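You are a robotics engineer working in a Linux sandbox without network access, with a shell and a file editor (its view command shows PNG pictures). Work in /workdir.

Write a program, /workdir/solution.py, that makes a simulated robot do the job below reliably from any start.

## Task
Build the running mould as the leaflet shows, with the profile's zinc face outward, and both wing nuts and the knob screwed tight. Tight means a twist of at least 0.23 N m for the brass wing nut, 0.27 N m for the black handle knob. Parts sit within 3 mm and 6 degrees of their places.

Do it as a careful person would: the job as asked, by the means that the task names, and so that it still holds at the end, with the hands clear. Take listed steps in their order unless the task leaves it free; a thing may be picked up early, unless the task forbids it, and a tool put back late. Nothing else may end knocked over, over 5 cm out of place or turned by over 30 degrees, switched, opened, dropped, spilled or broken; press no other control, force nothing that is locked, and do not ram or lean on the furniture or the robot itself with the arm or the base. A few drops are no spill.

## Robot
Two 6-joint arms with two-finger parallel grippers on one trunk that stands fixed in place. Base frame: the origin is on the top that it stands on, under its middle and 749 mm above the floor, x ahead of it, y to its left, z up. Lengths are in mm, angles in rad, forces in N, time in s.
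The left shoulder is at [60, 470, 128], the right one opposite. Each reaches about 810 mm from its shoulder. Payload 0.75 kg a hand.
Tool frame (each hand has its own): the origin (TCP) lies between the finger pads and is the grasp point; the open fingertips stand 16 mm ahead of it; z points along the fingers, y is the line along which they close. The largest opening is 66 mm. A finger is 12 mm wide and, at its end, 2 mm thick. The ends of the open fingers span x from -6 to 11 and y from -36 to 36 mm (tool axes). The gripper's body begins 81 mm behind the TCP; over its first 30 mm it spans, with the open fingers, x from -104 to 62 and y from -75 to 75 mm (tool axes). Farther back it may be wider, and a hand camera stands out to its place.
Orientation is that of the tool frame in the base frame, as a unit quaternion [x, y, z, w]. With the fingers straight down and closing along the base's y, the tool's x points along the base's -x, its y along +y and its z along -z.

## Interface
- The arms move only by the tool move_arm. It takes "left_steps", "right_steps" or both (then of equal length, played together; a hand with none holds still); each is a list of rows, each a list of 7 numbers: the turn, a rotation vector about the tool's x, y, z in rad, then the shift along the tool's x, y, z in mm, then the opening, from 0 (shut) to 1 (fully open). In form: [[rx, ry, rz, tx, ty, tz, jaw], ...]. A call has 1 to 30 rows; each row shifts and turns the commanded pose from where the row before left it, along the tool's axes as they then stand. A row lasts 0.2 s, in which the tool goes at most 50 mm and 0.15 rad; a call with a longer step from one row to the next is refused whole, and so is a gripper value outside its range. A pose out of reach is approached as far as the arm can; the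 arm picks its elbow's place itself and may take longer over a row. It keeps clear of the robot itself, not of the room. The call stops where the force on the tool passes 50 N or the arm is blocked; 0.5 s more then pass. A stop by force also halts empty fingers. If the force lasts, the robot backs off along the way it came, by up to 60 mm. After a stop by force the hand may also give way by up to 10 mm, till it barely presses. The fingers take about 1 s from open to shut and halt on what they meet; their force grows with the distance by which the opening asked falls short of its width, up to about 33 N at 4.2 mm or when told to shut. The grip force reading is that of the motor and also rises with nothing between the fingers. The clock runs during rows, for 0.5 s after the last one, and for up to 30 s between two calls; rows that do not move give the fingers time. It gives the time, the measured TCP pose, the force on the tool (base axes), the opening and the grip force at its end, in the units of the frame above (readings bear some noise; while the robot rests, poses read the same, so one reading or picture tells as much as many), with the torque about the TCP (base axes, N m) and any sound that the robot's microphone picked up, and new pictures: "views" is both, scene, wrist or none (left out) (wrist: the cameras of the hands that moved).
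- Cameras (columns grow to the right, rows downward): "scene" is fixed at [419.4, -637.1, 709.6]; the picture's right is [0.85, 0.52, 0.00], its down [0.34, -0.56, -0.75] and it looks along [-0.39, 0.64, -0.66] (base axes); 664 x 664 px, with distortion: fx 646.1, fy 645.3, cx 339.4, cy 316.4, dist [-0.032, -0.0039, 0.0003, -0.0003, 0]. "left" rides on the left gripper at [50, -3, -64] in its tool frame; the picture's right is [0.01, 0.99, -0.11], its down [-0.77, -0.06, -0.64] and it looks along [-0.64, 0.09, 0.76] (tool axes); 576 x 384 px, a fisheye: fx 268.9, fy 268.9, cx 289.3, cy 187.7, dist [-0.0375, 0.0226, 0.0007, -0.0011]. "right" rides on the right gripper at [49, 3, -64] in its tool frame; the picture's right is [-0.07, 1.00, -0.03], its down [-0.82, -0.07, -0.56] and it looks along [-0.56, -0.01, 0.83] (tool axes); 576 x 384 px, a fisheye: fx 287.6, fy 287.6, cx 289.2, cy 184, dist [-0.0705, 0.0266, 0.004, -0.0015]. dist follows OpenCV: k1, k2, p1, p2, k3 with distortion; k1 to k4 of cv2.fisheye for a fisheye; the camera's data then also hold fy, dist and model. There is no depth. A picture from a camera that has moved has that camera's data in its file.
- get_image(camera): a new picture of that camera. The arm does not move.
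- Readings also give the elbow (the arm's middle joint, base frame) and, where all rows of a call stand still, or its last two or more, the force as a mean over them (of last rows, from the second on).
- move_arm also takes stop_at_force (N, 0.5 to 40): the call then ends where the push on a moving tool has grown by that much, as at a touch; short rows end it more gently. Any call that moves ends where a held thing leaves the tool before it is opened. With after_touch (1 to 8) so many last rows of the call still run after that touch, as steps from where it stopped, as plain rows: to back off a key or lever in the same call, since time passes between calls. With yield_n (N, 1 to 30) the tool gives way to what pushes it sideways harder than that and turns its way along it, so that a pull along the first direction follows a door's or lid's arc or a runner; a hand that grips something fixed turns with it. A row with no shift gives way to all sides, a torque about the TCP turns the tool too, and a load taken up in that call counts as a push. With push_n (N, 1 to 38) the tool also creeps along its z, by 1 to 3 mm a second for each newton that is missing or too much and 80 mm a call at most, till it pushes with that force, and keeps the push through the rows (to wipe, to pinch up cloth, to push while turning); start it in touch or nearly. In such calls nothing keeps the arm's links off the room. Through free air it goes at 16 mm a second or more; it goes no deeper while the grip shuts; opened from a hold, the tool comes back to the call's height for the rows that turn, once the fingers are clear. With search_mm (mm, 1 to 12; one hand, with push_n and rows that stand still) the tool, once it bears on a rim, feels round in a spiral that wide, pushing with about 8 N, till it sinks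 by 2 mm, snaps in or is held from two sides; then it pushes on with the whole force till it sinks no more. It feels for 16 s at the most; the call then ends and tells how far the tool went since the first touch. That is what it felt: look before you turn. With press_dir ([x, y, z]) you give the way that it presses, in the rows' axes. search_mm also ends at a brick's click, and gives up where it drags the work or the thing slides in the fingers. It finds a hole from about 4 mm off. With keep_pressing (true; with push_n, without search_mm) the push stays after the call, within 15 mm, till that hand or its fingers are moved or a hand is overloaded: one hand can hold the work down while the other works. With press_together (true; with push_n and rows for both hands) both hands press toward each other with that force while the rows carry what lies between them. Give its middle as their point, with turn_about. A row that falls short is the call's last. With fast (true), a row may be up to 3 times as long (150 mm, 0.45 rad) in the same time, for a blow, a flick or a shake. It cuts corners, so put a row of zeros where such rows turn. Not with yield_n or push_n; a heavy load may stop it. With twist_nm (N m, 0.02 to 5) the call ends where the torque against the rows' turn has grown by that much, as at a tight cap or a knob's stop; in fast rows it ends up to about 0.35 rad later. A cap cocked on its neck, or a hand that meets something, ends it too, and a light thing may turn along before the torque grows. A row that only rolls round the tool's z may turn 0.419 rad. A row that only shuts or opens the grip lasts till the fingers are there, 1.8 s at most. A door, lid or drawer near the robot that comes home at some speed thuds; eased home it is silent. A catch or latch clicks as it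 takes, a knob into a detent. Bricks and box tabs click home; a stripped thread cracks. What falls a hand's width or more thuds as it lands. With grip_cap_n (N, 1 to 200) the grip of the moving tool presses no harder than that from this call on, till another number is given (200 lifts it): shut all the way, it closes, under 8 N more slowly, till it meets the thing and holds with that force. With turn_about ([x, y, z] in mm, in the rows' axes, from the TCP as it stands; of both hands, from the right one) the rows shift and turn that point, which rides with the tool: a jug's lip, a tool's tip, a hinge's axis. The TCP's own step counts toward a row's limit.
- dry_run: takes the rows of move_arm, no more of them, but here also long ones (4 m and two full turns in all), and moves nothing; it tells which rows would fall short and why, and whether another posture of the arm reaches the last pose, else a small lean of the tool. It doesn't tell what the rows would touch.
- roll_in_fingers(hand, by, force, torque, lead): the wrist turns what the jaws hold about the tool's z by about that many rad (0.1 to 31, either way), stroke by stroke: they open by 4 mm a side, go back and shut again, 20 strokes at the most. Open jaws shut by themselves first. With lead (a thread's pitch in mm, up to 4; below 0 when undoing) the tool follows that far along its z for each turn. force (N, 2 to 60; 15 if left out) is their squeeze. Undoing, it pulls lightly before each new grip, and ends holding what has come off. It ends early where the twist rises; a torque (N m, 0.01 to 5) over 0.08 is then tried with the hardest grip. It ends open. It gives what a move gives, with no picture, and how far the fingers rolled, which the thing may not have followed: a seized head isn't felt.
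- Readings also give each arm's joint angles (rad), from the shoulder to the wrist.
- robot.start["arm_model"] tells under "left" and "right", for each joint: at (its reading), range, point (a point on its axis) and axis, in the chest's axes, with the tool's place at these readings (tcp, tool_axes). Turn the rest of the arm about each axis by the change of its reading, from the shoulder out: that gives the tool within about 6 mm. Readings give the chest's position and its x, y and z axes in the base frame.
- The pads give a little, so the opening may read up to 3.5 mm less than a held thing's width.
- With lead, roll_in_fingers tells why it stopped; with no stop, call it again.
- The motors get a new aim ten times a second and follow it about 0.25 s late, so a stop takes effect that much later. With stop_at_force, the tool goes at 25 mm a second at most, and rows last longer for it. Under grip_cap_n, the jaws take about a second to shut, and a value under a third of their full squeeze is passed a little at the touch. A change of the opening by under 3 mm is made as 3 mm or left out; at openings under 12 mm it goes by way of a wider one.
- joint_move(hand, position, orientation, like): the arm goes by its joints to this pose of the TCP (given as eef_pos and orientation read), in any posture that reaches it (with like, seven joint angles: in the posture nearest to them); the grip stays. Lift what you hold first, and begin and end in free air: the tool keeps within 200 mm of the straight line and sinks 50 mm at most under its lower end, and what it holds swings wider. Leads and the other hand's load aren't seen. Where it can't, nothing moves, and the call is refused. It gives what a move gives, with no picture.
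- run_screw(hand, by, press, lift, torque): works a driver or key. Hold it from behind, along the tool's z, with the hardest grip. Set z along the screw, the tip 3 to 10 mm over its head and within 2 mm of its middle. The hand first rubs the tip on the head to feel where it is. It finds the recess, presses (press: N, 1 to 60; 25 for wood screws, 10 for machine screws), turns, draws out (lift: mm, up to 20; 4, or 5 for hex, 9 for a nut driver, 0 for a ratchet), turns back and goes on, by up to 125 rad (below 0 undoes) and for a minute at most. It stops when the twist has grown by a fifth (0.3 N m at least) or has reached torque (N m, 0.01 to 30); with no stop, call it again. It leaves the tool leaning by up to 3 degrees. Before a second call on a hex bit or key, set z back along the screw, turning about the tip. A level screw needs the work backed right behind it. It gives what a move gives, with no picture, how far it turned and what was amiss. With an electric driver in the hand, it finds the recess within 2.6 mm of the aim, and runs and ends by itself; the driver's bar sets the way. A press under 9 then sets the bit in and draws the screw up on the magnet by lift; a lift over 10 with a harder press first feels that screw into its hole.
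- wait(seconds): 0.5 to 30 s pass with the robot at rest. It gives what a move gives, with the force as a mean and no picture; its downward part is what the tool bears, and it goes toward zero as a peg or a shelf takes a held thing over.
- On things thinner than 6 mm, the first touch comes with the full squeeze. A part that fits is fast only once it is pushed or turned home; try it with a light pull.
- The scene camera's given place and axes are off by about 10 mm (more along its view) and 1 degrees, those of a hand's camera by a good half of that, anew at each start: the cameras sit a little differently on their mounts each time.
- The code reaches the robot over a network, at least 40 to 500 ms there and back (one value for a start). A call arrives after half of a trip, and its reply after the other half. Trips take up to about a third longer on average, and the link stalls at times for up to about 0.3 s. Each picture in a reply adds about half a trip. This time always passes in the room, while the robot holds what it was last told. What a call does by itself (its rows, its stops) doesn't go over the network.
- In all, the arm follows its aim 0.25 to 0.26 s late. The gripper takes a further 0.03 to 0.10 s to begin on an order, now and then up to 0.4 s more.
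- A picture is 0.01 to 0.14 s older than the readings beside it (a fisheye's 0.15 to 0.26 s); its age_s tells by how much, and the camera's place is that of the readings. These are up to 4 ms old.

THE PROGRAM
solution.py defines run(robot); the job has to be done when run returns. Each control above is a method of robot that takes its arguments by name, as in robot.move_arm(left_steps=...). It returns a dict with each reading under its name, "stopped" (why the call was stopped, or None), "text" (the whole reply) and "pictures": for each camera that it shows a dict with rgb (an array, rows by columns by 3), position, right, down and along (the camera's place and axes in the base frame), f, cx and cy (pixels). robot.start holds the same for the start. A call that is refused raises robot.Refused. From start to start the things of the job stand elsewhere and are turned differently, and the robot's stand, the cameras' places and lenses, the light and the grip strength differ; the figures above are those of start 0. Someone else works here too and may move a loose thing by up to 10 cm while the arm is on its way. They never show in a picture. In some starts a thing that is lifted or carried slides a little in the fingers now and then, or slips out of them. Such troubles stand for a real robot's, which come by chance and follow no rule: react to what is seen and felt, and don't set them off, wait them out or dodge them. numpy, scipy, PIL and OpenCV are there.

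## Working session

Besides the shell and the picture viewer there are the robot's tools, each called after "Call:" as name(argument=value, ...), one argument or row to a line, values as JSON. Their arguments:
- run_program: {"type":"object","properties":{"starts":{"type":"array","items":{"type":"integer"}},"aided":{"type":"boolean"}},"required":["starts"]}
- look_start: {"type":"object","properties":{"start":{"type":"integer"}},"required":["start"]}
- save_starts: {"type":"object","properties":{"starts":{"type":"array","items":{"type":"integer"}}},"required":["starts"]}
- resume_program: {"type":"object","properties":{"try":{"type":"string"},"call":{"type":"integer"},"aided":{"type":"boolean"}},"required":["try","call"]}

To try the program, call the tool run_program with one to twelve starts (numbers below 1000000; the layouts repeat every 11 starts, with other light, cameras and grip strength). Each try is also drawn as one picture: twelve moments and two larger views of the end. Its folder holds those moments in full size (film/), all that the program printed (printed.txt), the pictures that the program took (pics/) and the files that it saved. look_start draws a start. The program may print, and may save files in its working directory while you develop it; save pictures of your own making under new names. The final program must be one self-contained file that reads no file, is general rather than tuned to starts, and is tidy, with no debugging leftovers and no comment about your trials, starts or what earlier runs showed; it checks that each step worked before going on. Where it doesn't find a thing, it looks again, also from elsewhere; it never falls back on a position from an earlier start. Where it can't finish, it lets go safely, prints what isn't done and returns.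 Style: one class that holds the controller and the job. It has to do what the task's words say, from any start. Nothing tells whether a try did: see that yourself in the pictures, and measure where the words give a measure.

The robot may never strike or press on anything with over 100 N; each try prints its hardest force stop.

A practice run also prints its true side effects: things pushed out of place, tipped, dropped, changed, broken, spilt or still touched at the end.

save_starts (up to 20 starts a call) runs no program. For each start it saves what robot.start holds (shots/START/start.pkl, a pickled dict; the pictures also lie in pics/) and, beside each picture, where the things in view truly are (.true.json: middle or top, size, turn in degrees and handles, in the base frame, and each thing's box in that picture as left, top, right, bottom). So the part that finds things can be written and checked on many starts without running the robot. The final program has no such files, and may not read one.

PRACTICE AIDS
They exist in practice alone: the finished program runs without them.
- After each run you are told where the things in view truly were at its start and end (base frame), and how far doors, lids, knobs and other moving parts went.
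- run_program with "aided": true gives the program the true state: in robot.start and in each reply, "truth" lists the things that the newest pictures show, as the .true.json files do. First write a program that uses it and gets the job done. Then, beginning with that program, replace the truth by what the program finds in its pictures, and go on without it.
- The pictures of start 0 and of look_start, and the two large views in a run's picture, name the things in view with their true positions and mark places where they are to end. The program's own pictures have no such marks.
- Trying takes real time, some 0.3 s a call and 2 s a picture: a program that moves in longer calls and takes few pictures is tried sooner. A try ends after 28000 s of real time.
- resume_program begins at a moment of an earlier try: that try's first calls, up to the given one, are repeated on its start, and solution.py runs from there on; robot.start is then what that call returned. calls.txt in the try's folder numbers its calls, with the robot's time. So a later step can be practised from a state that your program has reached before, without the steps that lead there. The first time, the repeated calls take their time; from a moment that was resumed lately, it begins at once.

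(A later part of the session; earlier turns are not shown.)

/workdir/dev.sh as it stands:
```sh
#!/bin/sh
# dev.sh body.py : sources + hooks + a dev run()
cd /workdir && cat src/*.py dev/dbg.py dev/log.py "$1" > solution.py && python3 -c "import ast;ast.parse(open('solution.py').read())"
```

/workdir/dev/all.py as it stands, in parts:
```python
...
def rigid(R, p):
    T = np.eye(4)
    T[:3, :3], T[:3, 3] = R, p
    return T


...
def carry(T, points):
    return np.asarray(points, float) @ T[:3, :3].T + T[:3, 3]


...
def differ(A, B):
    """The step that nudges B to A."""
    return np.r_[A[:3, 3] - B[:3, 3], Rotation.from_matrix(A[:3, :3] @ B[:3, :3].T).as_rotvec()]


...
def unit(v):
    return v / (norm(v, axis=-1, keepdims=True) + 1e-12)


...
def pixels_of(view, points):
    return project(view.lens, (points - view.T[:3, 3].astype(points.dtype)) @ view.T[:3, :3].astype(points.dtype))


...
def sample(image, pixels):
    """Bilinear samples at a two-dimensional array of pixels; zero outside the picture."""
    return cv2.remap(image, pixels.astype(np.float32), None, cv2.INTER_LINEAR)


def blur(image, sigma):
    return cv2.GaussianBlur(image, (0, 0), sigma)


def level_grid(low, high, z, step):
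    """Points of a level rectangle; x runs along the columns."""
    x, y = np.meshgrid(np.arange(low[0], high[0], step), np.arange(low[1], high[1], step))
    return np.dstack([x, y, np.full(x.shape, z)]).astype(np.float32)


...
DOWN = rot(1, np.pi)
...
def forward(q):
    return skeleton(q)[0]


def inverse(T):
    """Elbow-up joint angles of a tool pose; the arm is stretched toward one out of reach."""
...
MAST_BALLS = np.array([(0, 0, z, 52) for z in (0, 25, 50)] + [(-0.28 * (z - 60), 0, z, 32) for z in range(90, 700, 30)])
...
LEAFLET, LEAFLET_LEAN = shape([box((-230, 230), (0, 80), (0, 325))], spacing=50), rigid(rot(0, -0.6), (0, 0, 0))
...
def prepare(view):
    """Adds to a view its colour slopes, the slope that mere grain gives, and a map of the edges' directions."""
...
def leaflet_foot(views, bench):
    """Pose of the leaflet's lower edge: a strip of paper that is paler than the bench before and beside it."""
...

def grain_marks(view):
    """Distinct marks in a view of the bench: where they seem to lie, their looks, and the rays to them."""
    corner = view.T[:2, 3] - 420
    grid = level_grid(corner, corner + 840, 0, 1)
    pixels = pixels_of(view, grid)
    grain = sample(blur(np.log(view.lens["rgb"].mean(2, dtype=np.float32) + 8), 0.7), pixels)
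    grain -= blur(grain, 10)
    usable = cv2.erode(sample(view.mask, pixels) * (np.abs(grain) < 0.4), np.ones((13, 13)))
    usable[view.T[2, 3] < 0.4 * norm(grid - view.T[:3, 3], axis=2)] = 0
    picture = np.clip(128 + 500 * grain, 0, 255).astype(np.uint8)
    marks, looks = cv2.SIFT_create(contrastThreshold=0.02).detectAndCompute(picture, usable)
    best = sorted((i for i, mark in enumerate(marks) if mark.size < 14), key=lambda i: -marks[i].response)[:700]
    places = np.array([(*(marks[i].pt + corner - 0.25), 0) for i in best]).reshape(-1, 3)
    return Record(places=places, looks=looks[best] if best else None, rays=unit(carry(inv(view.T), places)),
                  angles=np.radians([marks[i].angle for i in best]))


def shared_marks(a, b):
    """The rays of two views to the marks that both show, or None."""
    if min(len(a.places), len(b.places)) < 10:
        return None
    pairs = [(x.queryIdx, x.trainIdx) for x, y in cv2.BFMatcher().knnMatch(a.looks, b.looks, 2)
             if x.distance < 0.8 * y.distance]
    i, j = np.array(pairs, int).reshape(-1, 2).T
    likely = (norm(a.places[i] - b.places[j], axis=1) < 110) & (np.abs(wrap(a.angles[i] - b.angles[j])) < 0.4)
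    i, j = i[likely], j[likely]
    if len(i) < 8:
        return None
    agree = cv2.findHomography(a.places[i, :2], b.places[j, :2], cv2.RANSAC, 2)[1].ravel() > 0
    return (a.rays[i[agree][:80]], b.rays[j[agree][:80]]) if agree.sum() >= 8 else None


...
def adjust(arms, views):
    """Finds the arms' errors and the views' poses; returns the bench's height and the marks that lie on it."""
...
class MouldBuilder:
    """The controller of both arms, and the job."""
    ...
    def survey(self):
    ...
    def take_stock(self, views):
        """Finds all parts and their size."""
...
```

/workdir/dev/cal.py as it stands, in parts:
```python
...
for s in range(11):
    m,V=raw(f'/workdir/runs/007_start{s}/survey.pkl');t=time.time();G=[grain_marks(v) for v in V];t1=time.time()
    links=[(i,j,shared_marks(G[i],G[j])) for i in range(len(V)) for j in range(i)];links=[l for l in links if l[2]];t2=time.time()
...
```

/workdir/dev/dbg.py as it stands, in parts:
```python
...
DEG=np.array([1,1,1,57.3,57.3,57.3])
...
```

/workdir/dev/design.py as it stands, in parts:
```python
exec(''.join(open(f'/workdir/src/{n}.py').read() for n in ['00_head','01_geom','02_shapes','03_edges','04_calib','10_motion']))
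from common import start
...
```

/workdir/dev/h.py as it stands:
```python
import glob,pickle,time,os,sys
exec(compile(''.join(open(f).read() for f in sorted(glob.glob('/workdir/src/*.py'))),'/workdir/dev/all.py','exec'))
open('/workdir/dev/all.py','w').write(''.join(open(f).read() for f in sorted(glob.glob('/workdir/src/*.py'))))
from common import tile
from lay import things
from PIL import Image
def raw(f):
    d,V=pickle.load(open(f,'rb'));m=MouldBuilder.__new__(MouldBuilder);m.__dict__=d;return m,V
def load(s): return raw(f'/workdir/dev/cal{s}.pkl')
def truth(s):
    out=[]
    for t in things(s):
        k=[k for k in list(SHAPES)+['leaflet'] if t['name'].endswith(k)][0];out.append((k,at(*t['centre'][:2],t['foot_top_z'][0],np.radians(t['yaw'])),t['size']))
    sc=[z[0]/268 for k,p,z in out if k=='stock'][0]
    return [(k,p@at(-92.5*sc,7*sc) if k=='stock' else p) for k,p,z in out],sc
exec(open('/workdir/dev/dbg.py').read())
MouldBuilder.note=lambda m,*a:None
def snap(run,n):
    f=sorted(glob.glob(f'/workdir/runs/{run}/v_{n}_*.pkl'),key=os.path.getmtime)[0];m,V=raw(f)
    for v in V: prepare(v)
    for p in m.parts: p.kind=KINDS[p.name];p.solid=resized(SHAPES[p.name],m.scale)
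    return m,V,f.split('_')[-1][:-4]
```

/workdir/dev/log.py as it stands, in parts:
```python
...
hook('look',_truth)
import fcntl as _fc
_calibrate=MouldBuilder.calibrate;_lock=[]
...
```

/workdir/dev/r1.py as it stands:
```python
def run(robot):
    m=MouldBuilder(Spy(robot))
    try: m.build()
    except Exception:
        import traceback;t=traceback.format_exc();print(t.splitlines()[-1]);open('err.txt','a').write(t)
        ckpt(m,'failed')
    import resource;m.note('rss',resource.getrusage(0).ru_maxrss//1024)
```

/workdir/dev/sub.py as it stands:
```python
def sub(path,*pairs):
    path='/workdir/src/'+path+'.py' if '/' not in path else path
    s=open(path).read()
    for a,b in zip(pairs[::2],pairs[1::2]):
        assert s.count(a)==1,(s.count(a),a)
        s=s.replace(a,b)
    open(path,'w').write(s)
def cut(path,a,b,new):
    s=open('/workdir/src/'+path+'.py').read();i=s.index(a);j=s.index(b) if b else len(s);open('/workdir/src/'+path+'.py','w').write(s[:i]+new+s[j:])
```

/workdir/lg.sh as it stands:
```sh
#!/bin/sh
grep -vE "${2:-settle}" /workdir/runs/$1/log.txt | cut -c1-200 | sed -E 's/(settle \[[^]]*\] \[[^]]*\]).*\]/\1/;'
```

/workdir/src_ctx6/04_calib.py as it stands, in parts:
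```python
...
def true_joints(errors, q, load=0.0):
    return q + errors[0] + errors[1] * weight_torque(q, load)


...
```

```bash
cd /workdir; ./lg.sh 036_start42 'settle|follow|lower|TRUE|stroke' | head -70; cat runs/036_start42/err.txt
```

```text
  650 skew [162.2 -0.1 -0.3 -88.1] [162.8 0.3 -0.4]
  650 == checkpoint before screw t 916.20 cpu 3
  650 screwing left 0.41 [-0.0 109.6 79.5] 30.00
  674 grip 39.40 39.52 33.10
   ! 743 move_arm stopped in row 27 (left hand): the torque grew by the amount asked; the commanded pose is now the measured one
  751 tight 14.60 0.11 [0.0 0.0 3.0 3.5 3.9 4.3 4.1 4.6 5.0] [269.0 -40.0 77.3]
  762 rest True 2 [-0.0 -0.3 0.1]
  781 skew [162.8 -0.3 -0.2 -87.4] [163.4 0.4 -0.4]
  781 AFTER -0.35 [117.8 85.1 95.3 82.4] [75.0, -97.0]
  781 screwing left 0.39 [0.0 109.6 79.5] 30.00
  805 grip 39.40 39.52 32.50
  839 EASED [118.3 85.4 95.5 -158.9] [75.0, -139.0]
  859 skew [162.9 0.3 0.2 -87.2] [163.6 0.8 0.3]
  859 == checkpoint before screw t 1337.00 cpu 10
  859 screwing left 0.43 [-0.0 109.6 79.5] 30.00
  881 grip 39.40 39.52 33.30
   ! 906 move_arm stopped in row 27 (left hand): the torque grew by the amount asked; the commanded pose is now the measured one
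  915 tight 14.60 0.13 [0.0 0.0 0.7 2.0 3.1 3.6 4.1 3.9 4.3 5.0] [268.3 -39.7 78.0]
  926 rest True 2 [0.1 -0.2 -0.2]
  946 skew [162.5 0.1 -0.2 -87.6] [163.3 1.0 -0.1]
  946 AFTER 0.14 [119.0 86.0 95.1 80.2] [75.0, -100.0]
  946 screwing left 0.41 [0.0 109.6 79.5] 30.00
  970 grip 39.40 39.52 32.50
  1003 EASED [119.4 86.2 95.5 -159.7] [75.0, -149.0]
  1021 skew [162.2 0.2 -0.6 -87.3] [162.8 -0.2 -0.3]
  1021 == checkpoint before screw t 1588.10 cpu 17
  1021 screwing left 0.39 [0.0 107.4 80.3] 20.00
  1045 grip 39.40 39.52 32.80
   ! 1069 move_arm stopped in row 28 (left hand): the torque grew by the amount asked; the commanded pose is now the measured one
  1075 tight 14.90 0.15 [0.0 0.0 2.6 3.9 3.9 4.4 4.5] [267.5 -39.6 79.0]
  1086 rest True 2 [0.0 -0.2 -0.1]
  1105 skew [163.0 1.0 0.7 -87.2] [163.3 1.3 -0.3]
  1105 AFTER 1.03 [119.2 85.9 95.4 81.0] [75.0, -99.0]
  1105 screwing left 0.40 [-0.0 109.6 79.5] 30.00
  1131 grip 39.40 39.52 32.90
  1164 EASED [119.4 86.7 95.1 -159.7] [75.0, -149.0]
  1183 skew [163.2 1.3 0.9 -87.1] [163.3 1.3 -0.4]
  1199 stud 4.70 [168.2 -1.7 125.3]
  1218 skew [163.6 -0.7 0.5 -87.6] [163.5 -0.7 -0.3]
  1218 == checkpoint before screw t 1900.00 cpu 26
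  1218 screwing left 0.37 [0.0 107.4 80.3] 20.00
  1242 grip 39.40 39.52 32.80
   ! 1266 move_arm stopped in row 27 (left hand): the torque grew by the amount asked; the commanded pose is now the measured one
  1276 tight 14.60 0.09 [0.0 0.0 1.2 2.4 3.5 3.2 3.7 3.8 4.0 4.5 4.9] [266.9 -39.7 78.7]
  1287 rest True 2 [0.1 -0.2 -0.2]
  1305 skew [163.7 -0.4 0.8 -87.6] [163.5 0.7 -0.1]
  1305 AFTER -0.40 [120.9 87.3 95.0 81.5] [75.0, -98.0]cat: runs/036_start42/err.txt: No such file or directory
```

```bash
cd /workdir/dev; cat >> mem.py <<'E'
print('grain',rss(),time.time()-t);del g
for v in V: v.gap=66;v.balls=MAST_BALLS;v.screens=list(m.fixtures);v.doubt=np.repeat([.1,.0003],3);prepare(v);v.arm.lens=v.lens;v.arm.field=None
print('prepared',rss())
t=time.time();m.bench,marks=adjust(m.arms,V);print('adjust',rss(),time.time()-t,m.bench,len(marks),m.arms[0].errors[0]*1000)
m.bench_edges=ConvexHull(marks).equations
m.fixtures.append(Record(solid=LEAFLET,pose=leaflet_foot(V,m.bench)@LEAFLET_LEAN));print('leaflet',rss())
MouldBuilder.relocate=lambda m,p:0
m.take_stock(V);print('stock',rss())
del V,v;print('freed',rss())
E
python3 mem.py
```

```text
start (10, 10, 3)
import (123, 130, 79)
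loaded (123, 123, 79) 20 ['arm', 'lens', 'q', 'T', 'mask']
grain (217, 319, 167) 4.420036554336548
prepared (244, 244, 193)
adjust (297, 397, 244) 5.400789737701416 -2.2592216557681484 5647 [-6.48  3.22 -3.62 34.45  7.67  3.2 ]
leaflet (298, 298, 244)
stock (300, 300, 245)
freed (300, 300, 245)
```

```bash
cd /workdir/dev; python3 - <<'E'
from sub import *
cut('04_calib','def grain_marks(view):','def shared_marks','''def marks_in_square(view, corner):
    """Strength, seeming place, angle and looks of each small mark that a view shows in a square of the bench."""
    grid = level_grid(corner, corner + 480, 0, 1)
    pixels = pixels_of(view, grid)
    grain = sample(blur(np.log(view.lens["rgb"].mean(2, dtype=np.float32) + 8), 0.7), pixels)
    grain -= blur(grain, 10)
    usable = cv2.erode(sample(view.mask, pixels) * (np.abs(grain) < 0.4), np.ones((13, 13)))
    usable[view.T[2, 3] < 0.4 * norm(grid - view.T[:3, 3], axis=2)] = 0
    picture = np.clip(128 + 500 * grain, 0, 255).astype(np.uint8)
    marks, looks = cv2.SIFT_create(contrastThreshold=0.02).detectAndCompute(picture, np.pad(usable[30:-30, 30:-30], 30))
    return [(mark.response, (*(mark.pt + corner - 0.25), 0), np.radians(mark.angle), looks[i])
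            for i, mark in enumerate(marks) if mark.size < 14]


def grain_marks(view):
    """Distinct marks in a view of the bench: where they seem to lie, their looks, and the rays to them."""
    marks = [mark for offset in product((450, 30), repeat=2) for mark in marks_in_square(view, view.T[:2, 3] - offset)]
    marks = sorted(marks, key=first, reverse=True)[:700]
    places, angles, looks = (np.array([mark[k] for mark in marks]) for k in (1, 2, 3))
    return Record(places=places, angles=angles, looks=looks, rays=unit(carry(inv(view.T), places.reshape(-1, 3))))


''')
E
cat > mem2.py <<'E'
exec(open('mem.py').read().split("print('start'")[0])
from h import *
for s in map(int,sys.argv[1:]):
  m,V=raw(f'/workdir/runs/007_start{s}/survey.pkl');m2,_=load(s);del _
  for v in V: v.gap=66;v.balls=MAST_BALLS;v.screens=list(m.fixtures);v.doubt=np.repeat([.1,.0003],3);prepare(v);v.arm.lens=v.lens;v.arm.field=None
  t=time.time();m.bench,marks=adjust(m.arms,V);print('adjust',rss(),'%.1fs'%(time.time()-t),'%.2f %.2f'%(m.bench,m2.bench),len(marks),len(m2.marks),(m.arms[0].errors[0]-m2.arms[0].errors[0])*1000)
  del V,v
E
python3 mem2.py 3 0 2 9
```

```text
adjust (267, 279, 214) 6.8s -2.34 -2.30 5636 5753 [-0.14  0.02 -0.29 -0.03 -0.12 -0.22]
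adjust (233, 282, 180) 6.3s -8.97 -9.05 4813 4876 [-0.1  -0.24  1.53 -0.    0.   -0.17]
adjust (240, 284, 186) 5.7s -1.71 -2.33 5307 5439 [-0.7   0.11 -5.99 -0.34 -0.89 -0.26]
adjust (240, 283, 187) 6.2s -0.83 -0.94 3451 3494 [-0.14 -0.82  1.71  0.09  0.04 -0.48]
```

```bash
cd /workdir/dev; cat > mem3.py <<'E'
from h import *
new=grain_marks
s=open('/workdir/src_ctx6/04_calib.py').read();exec(s[s.index('def grain_marks'):s.index('def shared_marks')]);old=grain_marks
for s in map(int,sys.argv[1:]):
  R=[]
  for grain_marks in (old,new):
    m,V=raw(f'/workdir/runs/007_start{s}/survey.pkl')
    for v in V: v.gap=66;v.balls=MAST_BALLS;v.screens=list(m.fixtures);prepare(v)
    b,marks=adjust(m.arms,V)
    R.append((b,[a.base@forward(true_joints(a.errors,inverse(inv(a.shoulder)@rigid(DOWN,(180,0,100))))) for a in m.arms]))
  print(s,R[0][0],R[1][0],truth(s)[0][0][1][2,3],*[differ(a,b)*DEG for a,b in zip(R[0][1],R[1][1])])
E
python3 mem3.py 2 9 4
```

```text
2 -1.7121477750205676 -1.7121477750205676 -3.0 [0. 0. 0. 0. 0. 0.] [0. 0. 0. 0. 0. 0.]
9 -0.8272504451604153 -0.8272504451604153 -1.0 [0. 0. 0. 0. 0. 0.] [0. 0. 0. 0. 0. 0.]
4 -2.046972954094731 -2.046972954094731 -3.0 [0. 0. 0. 0. 0. 0.] [0. 0. 0. 0. 0. 0.]
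```

```bash
cd /workdir/dev; sed -i 's/for grain_marks in (old,new)/for h.grain_marks in (old,new)/; 1a import h' mem3.py; python3 mem3.py 2 9 4
```

```text
2 -1.7675135264611903 -1.7121477750205676 -3.0 [-0.16 -0.09 -0.05 -0.    0.01 -0.  ] [-0.18  0.03  0.06 -0.01  0.01  0.  ]
9 -0.9077949923199861 -0.8272504451604153 -1.0 [ 0.06  0.12 -0.03 -0.    0.01  0.  ] [ 0.03 -0.05  0.22  0.03 -0.01 -0.  ]
4 -2.1461746589323587 -2.046972954094731 -3.0 [-0.07 -0.1  -0.12  0.02  0.    0.  ] [ 0.    0.1  -0.1  -0.01  0.01  0.02]
```

```bash
cd /workdir; python3 - <<'E'
s=open('dev/log.py').read();s=s[:s.index('import fcntl')];open('dev/log.py','w').write(s)
E
./dev.sh dev/r1.py; rm -rf runs/026_start*/pics
```

```text
(no output)
```

Call:
run_program(
  starts=[44,45,46,47,48,49,50,51,52,53,54],
  aided=true,
)

```text
start 44: the program ran to its end; ended at 2272 s after 1407 calls; force stops 0; side effects: none; picture: runs/037_start44/film.png
truly, at the start (base frame, mm): slotted beech slipper middle [87.0, -123.0, 54.0], turned 97.0 degrees; notched pine stock middle [-130.0, 235.0, 54.0], turned 95.0 degrees; zinc profile plate middle [94.0, 183.0, 51.0], turned -91.0 degrees; red-headed locking pin middle [92.0, 68.0, 34.0], turned 139.0 degrees; dark wooden brace middle [77.0, -234.0, -3.0], turned -155.0 degrees; dark wooden brace middle [-25.0, -332.0, -3.0], turned -179.0 degrees; brass wing nut middle [145.0, 43.0, 1.0], turned 103.0 degrees; brass wing nut middle [235.0, 116.0, 1.0], turned 95.0 degrees; black handle knob middle [168.0, 293.0, 20.0], turned 81.0 degrees; slotted wooden block middle [93.0, 168.0, 3.0], turned 89.0 degrees
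truly, at the end (base frame, mm): slotted beech slipper middle [180.0, -58.0, 54.0], turned 79.0 degrees; notched pine stock middle [206.0, 36.0, 54.0], turned 79.0 degrees; zinc profile plate middle [217.0, 64.0, 51.0], turned 79.0 degrees; red-headed locking pin middle [180.0, -57.0, 58.0], turned -139.0 degrees; dark wooden brace middle [242.0, 18.0, 86.0], turned 107.0 degrees; dark wooden brace middle [151.0, 35.0, 99.0], turned -129.0 degrees; brass wing nut middle [271.0, -75.0, 103.0], turned 44.0 degrees; brass wing nut middle [89.0, -40.0, 115.0], turned 160.0 degrees; black handle knob middle [213.0, 113.0, 134.0], turned 37.0 degrees
Mishap: the nut isn't where it should be.
The running mould is built and screwed tight.

start 45: the program ran to its end; ended at 2122 s after 1371 calls; force stops 0; side effects: none; picture: runs/037_start45/film.png
truly, at the start (base frame, mm): slotted beech slipper middle [15.0, -126.0, 52.0], turned 92.0 degrees; notched pine stock middle [-11.0, 195.0, 53.0], turned 84.0 degrees; zinc profile plate middle [118.0, 172.0, 49.0], turned -91.0 degrees; red-headed locking pin middle [116.0, 65.0, 34.0], turned -92.0 degrees; dark wooden brace middle [31.0, -229.0, 0.0], turned 169.0 degrees; dark wooden brace middle [-10.0, -311.0, 0.0], turned -164.0 degrees; brass wing nut middle [188.0, -3.0, 3.0], turned 103.0 degrees; brass wing nut middle [236.0, 223.0, 3.0], turned 90.0 degrees; black handle knob middle [183.0, 315.0, 21.0], turned 42.0 degrees; slotted wooden block middle [118.0, 157.0, 6.0], turned 89.0 degrees
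truly, at the end (base frame, mm): slotted beech slipper middle [184.0, -30.0, 52.0], turned 58.0 degrees; notched pine stock middle [237.0, 43.0, 53.0], turned 58.0 degrees; zinc profile plate middle [255.0, 64.0, 49.0], turned 58.0 degrees; red-headed locking pin middle [184.0, -29.0, 56.0], turned -4.0 degrees; dark wooden brace middle [263.0, 17.0, 82.0], turned -94.0 degrees; dark wooden brace middle [191.0, 61.0, 94.0], turned -150.0 degrees; brass wing nut middle [256.0, -75.0, 97.0], turned -75.0 degrees; brass wing nut middle [112.0, 15.0, 109.0], turned -73.0 degrees; black handle knob middle [268.0, 106.0, 126.0], turned -116.0 degrees
The running mould is built and screwed tight.

start 46: the program ran to its end; ended at 2226 s after 1266 calls; force stops 0; side effects: none; picture: runs/037_start46/film.png
truly, at the start (base frame, mm): slotted beech slipper middle [142.0, 179.0, 58.0], turned -88.0 degrees; notched pine stock middle [241.0, -266.0, 58.0], turned -127.0 degrees; zinc profile plate middle [138.0, -150.0, 55.0], turned 86.0 degrees; red-headed locking pin middle [146.0, -40.0, 39.0], turned -16.0 degrees; dark wooden brace middle [167.0, 275.0, 3.0], turned -5.0 degrees; dark wooden brace middle [198.0, 329.0, 3.0], turned -11.0 degrees; brass wing nut middle [53.0, -82.0, 7.0], turned -100.0 degrees; brass wing nut middle [-19.0, -173.0, 7.0], turned -55.0 degrees; black handle knob middle [9.0, -292.0, 25.0], turned -83.0 degrees; leaflet middle [482.0, -18.0, 125.0], turned -98.0 degrees; slotted wooden block middle [139.0, -135.0, 10.0], turned -94.0 degrees
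truly, at the end (base frame, mm): slotted beech slipper middle [306.0, -26.0, 58.0], turned 161.0 degrees; notched pine stock middle [221.0, 11.0, 58.0], turned 161.0 degrees; zinc profile plate middle [197.0, 25.0, 55.0], turned 161.0 degrees; red-headed locking pin middle [306.0, -26.0, 62.0], turned -158.0 degrees; dark wooden brace middle [242.0, 43.0, 89.0], turned 10.0 degrees; dark wooden brace middle [212.0, -41.0, 101.0], turned 133.0 degrees; brass wing nut middle [334.0, 58.0, 105.0], turned 171.0 degrees; brass wing nut middle [277.0, -109.0, 117.0], turned -73.0 degrees; black handle knob middle [149.0, 28.0, 135.0], turned -82.0 degrees
Mishap: the left arm was stopped on its way.
The running mould is built and screwed tight.

start 47: the program ran to its end; ended at 2524 s after 1567 calls; force stops 0; side effects: none; picture: runs/037_start47/film.png
truly, at the start (base frame, mm): slotted beech slipper middle [112.0, -106.0, 56.0], turned 81.0 degrees; notched pine stock middle [-120.0, 204.0, 57.0], turned 87.0 degrees; zinc profile plate middle [109.0, 236.0, 53.0], turned -84.0 degrees; red-headed locking pin middle [120.0, 129.0, 38.0], turned -104.0 degrees; dark wooden brace middle [136.0, -224.0, 3.0], turned -180.0 degrees; dark wooden brace middle [173.0, -287.0, 3.0], turned -169.0 degrees; brass wing nut middle [193.0, 87.0, 7.0], turned 86.0 degrees; brass wing nut middle [234.0, 170.0, 7.0], turned 65.0 degrees; black handle knob middle [173.0, 357.0, 25.0], turned 136.0 degrees; slotted wooden block middle [110.0, 222.0, 9.0], turned 96.0 degrees
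truly, at the end (base frame, mm): slotted beech slipper middle [184.0, -34.0, 56.0], turned 130.0 degrees; notched pine stock middle [133.0, 40.0, 57.0], turned 129.0 degrees; zinc profile plate middle [118.0, 64.0, 53.0], turned 129.0 degrees; red-headed locking pin middle [184.0, -34.0, 60.0], turned 22.0 degrees; dark wooden brace middle [166.0, 57.0, 87.0], turned -22.0 degrees; dark wooden brace middle [100.0, 2.0, 99.0], turned -78.0 degrees; brass wing nut middle [118.0, -89.0, 114.0], turned 139.0 degrees; brass wing nut middle [251.0, 22.0, 102.0], turned 51.0 degrees; black handle knob middle [82.0, 91.0, 131.0], turned -150.0 degrees
The running mould is built and screwed tight.

start 48: the program ran to its end; ended at 1984 s after 1248 calls; force stops 0; side effects: none; picture: runs/037_start48/film.png
truly, at the start (base frame, mm): slotted beech slipper middle [168.0, 153.0, 54.0], turned -107.0 degrees; notched pine stock middle [142.0, -214.0, 54.0], turned 107.0 degrees; zinc profile plate middle [224.0, -156.0, 51.0], turned -68.0 degrees; red-headed locking pin middle [262.0, -252.0, 36.0], turned 147.0 degrees; dark wooden brace middle [158.0, 271.0, 3.0], turned 12.0 degrees; dark wooden brace middle [149.0, 342.0, 3.0], turned 11.0 degrees; brass wing nut middle [10.0, -106.0, 6.0], turned -115.0 degrees; brass wing nut middle [-3.0, -208.0, 6.0], turned -81.0 degrees; black handle knob middle [38.0, -285.0, 23.0], turned -61.0 degrees; leaflet middle [453.0, 197.0, 128.0], turned -98.0 degrees; slotted wooden block middle [229.0, -169.0, 9.0], turned 112.0 degrees
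truly, at the end (base frame, mm): slotted beech slipper middle [210.0, 13.0, 54.0], turned -51.0 degrees; notched pine stock middle [259.0, -59.0, 54.0], turned -51.0 degrees; zinc profile plate middle [273.0, -83.0, 51.0], turned -51.0 degrees; red-headed locking pin middle [210.0, 13.0, 58.0], turned 96.0 degrees; dark wooden brace middle [228.0, -74.0, 83.0], turned -23.0 degrees; dark wooden brace middle [291.0, -21.0, 94.0], turned 101.0 degrees; brass wing nut middle [274.0, 65.0, 109.0], turned -43.0 degrees; brass wing nut middle [145.0, -39.0, 98.0], turned -135.0 degrees; black handle knob middle [307.0, -108.0, 126.0], turned -108.0 degrees; leaflet middle [453.0, 197.0, 128.0], turned -98.0 degrees
Mishap: the plate isn't where it should be.
The running mould is built and screwed tight.

start 49: the program ran to its end; ended at 467 s after 162 calls; force stops 0; side effects: none; picture: runs/037_start49/film.png
truly, at the start (base frame, mm): slotted beech slipper middle [97.0, -110.0, 52.0], turned 81.0 degrees; notched pine stock middle [-41.0, 232.0, 52.0], turned 113.0 degrees; zinc profile plate middle [54.0, 195.0, 49.0], turned -80.0 degrees; red-headed locking pin middle [71.0, 94.0, 34.0], turned -55.0 degrees; dark wooden brace middle [145.0, -205.0, 1.0], turned -174.0 degrees; dark wooden brace middle [-42.0, -332.0, 1.0], turned 166.0 degrees; brass wing nut middle [90.0, 45.0, 5.0], turned 44.0 degrees; brass wing nut middle [254.0, 150.0, 5.0], turned 95.0 degrees; black handle knob middle [115.0, 212.0, 21.0], turned 73.0 degrees; slotted wooden block middle [57.0, 181.0, 7.0], turned 100.0 degrees
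truly, at the end (base frame, mm): slotted beech slipper middle [97.0, -110.0, 52.0], turned 81.0 degrees; notched pine stock middle [-41.0, 232.0, 52.0], turned 113.0 degrees; zinc profile plate middle [54.0, 195.0, 49.0], turned -80.0 degrees; red-headed locking pin middle [71.0, 94.0, 34.0], turned -55.0 degrees; dark wooden brace middle [145.0, -205.0, 1.0], turned -174.0 degrees; dark wooden brace middle [-42.0, -332.0, 1.0], turned 166.0 degrees; brass wing nut middle [90.0, 45.0, 5.0], turned 44.0 degrees; brass wing nut middle [254.0, 150.0, 5.0], turned 95.0 degrees; black handle knob middle [115.0, 212.0, 21.0], turned 73.0 degrees
Mishap: no hand can move a part that has to be moved.
Mishap: no hand can move a part that has to be moved.
Mishap: no hand can move a part that has to be moved.
Mishap: no hand can move a part that has to be moved.
Mishap: no hand can move a part that has to be moved.
Mishap: no hand can move a part that has to be moved.
Mishap: no hand can move a part that has to be moved.
Mishap: no hand can move a part that has to be moved.
Not done: slipper, stock, pin, profile plate, low brace, high brace, low wing nut, high wing nut, knob.

start 50: the program ran to its end; ended at 2158 s after 1915 calls; force stops 0; side effects: none; picture: runs/037_start50/film.png
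truly, at the start (base frame, mm): slotted beech slipper middle [53.0, -131.0, 57.0], turned 110.0 degrees; notched pine stock middle [-66.0, 218.0, 57.0], turned 115.0 degrees; zinc profile plate middle [81.0, 233.0, 54.0], turned -98.0 degrees; red-headed locking pin middle [66.0, 120.0, 37.0], turned 62.0 degrees; dark wooden brace middle [51.0, -254.0, 1.0], turned -179.0 degrees; dark wooden brace middle [-3.0, -334.0, 1.0], turned -179.0 degrees; brass wing nut middle [214.0, 46.0, 5.0], turned 91.0 degrees; brass wing nut middle [192.0, 183.0, 5.0], turned 71.0 degrees; black handle knob middle [239.0, 321.0, 23.0], turned 120.0 degrees; slotted wooden block middle [79.0, 218.0, 7.0], turned 82.0 degrees
truly, at the end (base frame, mm): slotted beech slipper middle [182.0, 46.0, 57.0], turned -122.0 degrees; notched pine stock middle [127.0, -32.0, 57.0], turned -122.0 degrees; zinc profile plate middle [108.0, -53.0, 54.0], turned -122.0 degrees; red-headed locking pin middle [183.0, 45.0, 61.0], turned -60.0 degrees; dark wooden brace middle [99.0, -3.0, 89.0], turned -94.0 degrees; dark wooden brace middle [176.0, -50.0, 101.0], turned 30.0 degrees; brass wing nut middle [105.0, 93.0, 105.0], turned -135.0 degrees; brass wing nut middle [260.0, -2.0, 117.0], turned -134.0 degrees; black handle knob middle [93.0, -100.0, 136.0], turned 146.0 degrees
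The running mould is built and screwed tight.

start 51: the program ran to its end; ended at 2953 s after 2228 calls; force stops 0; side effects: none; picture: runs/037_start51/film.png
truly, at the start (base frame, mm): slotted beech slipper middle [55.0, -169.0, 55.0], turned 79.0 degrees; notched pine stock middle [-29.0, 215.0, 55.0], turned 115.0 degrees; zinc profile plate middle [97.0, 247.0, 52.0], turned -86.0 degrees; red-headed locking pin middle [105.0, 137.0, 36.0], turned 16.0 degrees; dark wooden brace middle [173.0, -238.0, 1.0], turned -178.0 degrees; dark wooden brace middle [42.0, -347.0, 1.0], turned -170.0 degrees; brass wing nut middle [208.0, 123.0, 4.0], turned 100.0 degrees; brass wing nut middle [244.0, 166.0, 4.0], turned 130.0 degrees; black handle knob middle [187.0, 300.0, 22.0], turned 95.0 degrees; slotted wooden block middle [98.0, 232.0, 7.0], turned 94.0 degrees
truly, at the end (base frame, mm): slotted beech slipper middle [223.0, -33.0, 55.0], turned 147.0 degrees; notched pine stock middle [148.0, 22.0, 55.0], turned 147.0 degrees; zinc profile plate middle [127.0, 42.0, 52.0], turned 147.0 degrees; red-headed locking pin middle [223.0, -34.0, 59.0], turned -108.0 degrees; dark wooden brace middle [177.0, 49.0, 86.0], turned -4.0 degrees; dark wooden brace middle [129.0, -26.0, 98.0], turned -60.0 degrees; brass wing nut middle [174.0, -107.0, 114.0], turned -53.0 degrees; brass wing nut middle [271.0, 41.0, 101.0], turned 8.0 degrees; black handle knob middle [83.0, 56.0, 132.0], turned 1.0 degrees
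The running mould is built and screwed tight.

start 52: the program ran to its end; ended at 1897 s after 1400 calls; force stops 0; side effects: none; picture: runs/037_start52/film.png
truly, at the start (base frame, mm): slotted beech slipper middle [99.0, -156.0, 54.0], turned 94.0 degrees; notched pine stock middle [-124.0, 128.0, 55.0], turned 93.0 degrees; zinc profile plate middle [58.0, 217.0, 52.0], turned -66.0 degrees; red-headed locking pin middle [101.0, 120.0, 36.0], turned 1.0 degrees; dark wooden brace middle [95.0, -257.0, 2.0], turned -178.0 degrees; dark wooden brace middle [89.0, -332.0, 2.0], turned 179.0 degrees; brass wing nut middle [154.0, 80.0, 6.0], turned 99.0 degrees; brass wing nut middle [205.0, 173.0, 6.0], turned 72.0 degrees; black handle knob middle [72.0, 337.0, 23.0], turned 68.0 degrees; slotted wooden block middle [64.0, 204.0, 8.0], turned 114.0 degrees
truly, at the end (base frame, mm): slotted beech slipper middle [197.0, -11.0, 54.0], turned 151.0 degrees; notched pine stock middle [123.0, 38.0, 55.0], turned 150.0 degrees; zinc profile plate middle [102.0, 55.0, 52.0], turned 150.0 degrees; red-headed locking pin middle [197.0, -12.0, 58.0], turned 151.0 degrees; dark wooden brace middle [148.0, 65.0, 84.0], turned 178.0 degrees; dark wooden brace middle [107.0, -9.0, 96.0], turned 123.0 degrees; brass wing nut middle [238.0, 63.0, 99.0], turned 140.0 degrees; brass wing nut middle [155.0, -86.0, 111.0], turned 53.0 degrees; black handle knob middle [59.0, 67.0, 128.0], turned 119.0 degrees
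The running mould is built and screwed tight.

start 53: the program ran to its end; ended at 2062 s after 1335 calls; force stops 0; side effects: none; picture: runs/037_start53/film.png
truly, at the start (base frame, mm): slotted beech slipper middle [38.0, -144.0, 58.0], turned 103.0 degrees; notched pine stock middle [-65.0, 192.0, 59.0], turned 94.0 degrees; zinc profile plate middle [52.0, 234.0, 55.0], turned -110.0 degrees; red-headed locking pin middle [15.0, 132.0, 40.0], turned -169.0 degrees; dark wooden brace middle [94.0, -247.0, 5.0], turned -168.0 degrees; dark wooden brace middle [104.0, -304.0, 5.0], turned -177.0 degrees; brass wing nut middle [185.0, 125.0, 8.0], turned 75.0 degrees; brass wing nut middle [207.0, 219.0, 8.0], turned 127.0 degrees; black handle knob middle [161.0, 377.0, 26.0], turned 91.0 degrees; slotted wooden block middle [47.0, 220.0, 11.0], turned 70.0 degrees
truly, at the end (base frame, mm): slotted beech slipper middle [185.0, 28.0, 58.0], turned -132.0 degrees; notched pine stock middle [119.0, -35.0, 59.0], turned -132.0 degrees; zinc profile plate middle [97.0, -52.0, 55.0], turned -132.0 degrees; red-headed locking pin middle [185.0, 28.0, 62.0], turned 61.0 degrees; dark wooden brace middle [163.0, -62.0, 101.0], turned 20.0 degrees; dark wooden brace middle [98.0, -4.0, 89.0], turned -104.0 degrees; brass wing nut middle [250.0, -30.0, 116.0], turned 85.0 degrees; brass wing nut middle [120.0, 86.0, 104.0], turned -102.0 degrees; black handle knob middle [76.0, -94.0, 134.0], turned 121.0 degrees
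The running mould is built and screwed tight.

start 54: the program ran to its end; ended at 2263 s after 1183 calls; force stops 0; side effects: none; picture: runs/037_start54/film.png
truly, at the start (base frame, mm): slotted beech slipper middle [190.0, 134.0, 59.0], turned -88.0 degrees; notched pine stock middle [210.0, -280.0, 60.0], turned -71.0 degrees; zinc profile plate middle [299.0, -130.0, 56.0], turned 96.0 degrees; red-headed locking pin middle [287.0, -21.0, 41.0], turned -84.0 degrees; dark wooden brace middle [75.0, 245.0, 6.0], turned 11.0 degrees; dark wooden brace middle [234.0, 351.0, 6.0], turned 15.0 degrees; brass wing nut middle [106.0, -183.0, 9.0], turned -116.0 degrees; brass wing nut middle [67.0, -98.0, 9.0], turned -103.0 degrees; black handle knob middle [113.0, -295.0, 27.0], turned -41.0 degrees; leaflet middle [445.0, 41.0, 129.0], turned -78.0 degrees; slotted wooden block middle [298.0, -115.0, 12.0], turned -84.0 degrees
truly, at the end (base frame, mm): slotted beech slipper middle [203.0, 2.0, 59.0], turned 140.0 degrees; notched pine stock middle [136.0, 65.0, 60.0], turned 141.0 degrees; zinc profile plate middle [118.0, 87.0, 56.0], turned 141.0 degrees; red-headed locking pin middle [203.0, 1.0, 63.0], turned 57.0 degrees; dark wooden brace middle [111.0, 19.0, 102.0], turned -67.0 degrees; dark wooden brace middle [166.0, 89.0, 90.0], turned -11.0 degrees; brass wing nut middle [147.0, -66.0, 118.0], turned 37.0 degrees; brass wing nut middle [259.0, 70.0, 106.0], turned 40.0 degrees; black handle knob middle [75.0, 106.0, 136.0], turned -39.0 degrees
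The running mould is built and screwed tight.
```

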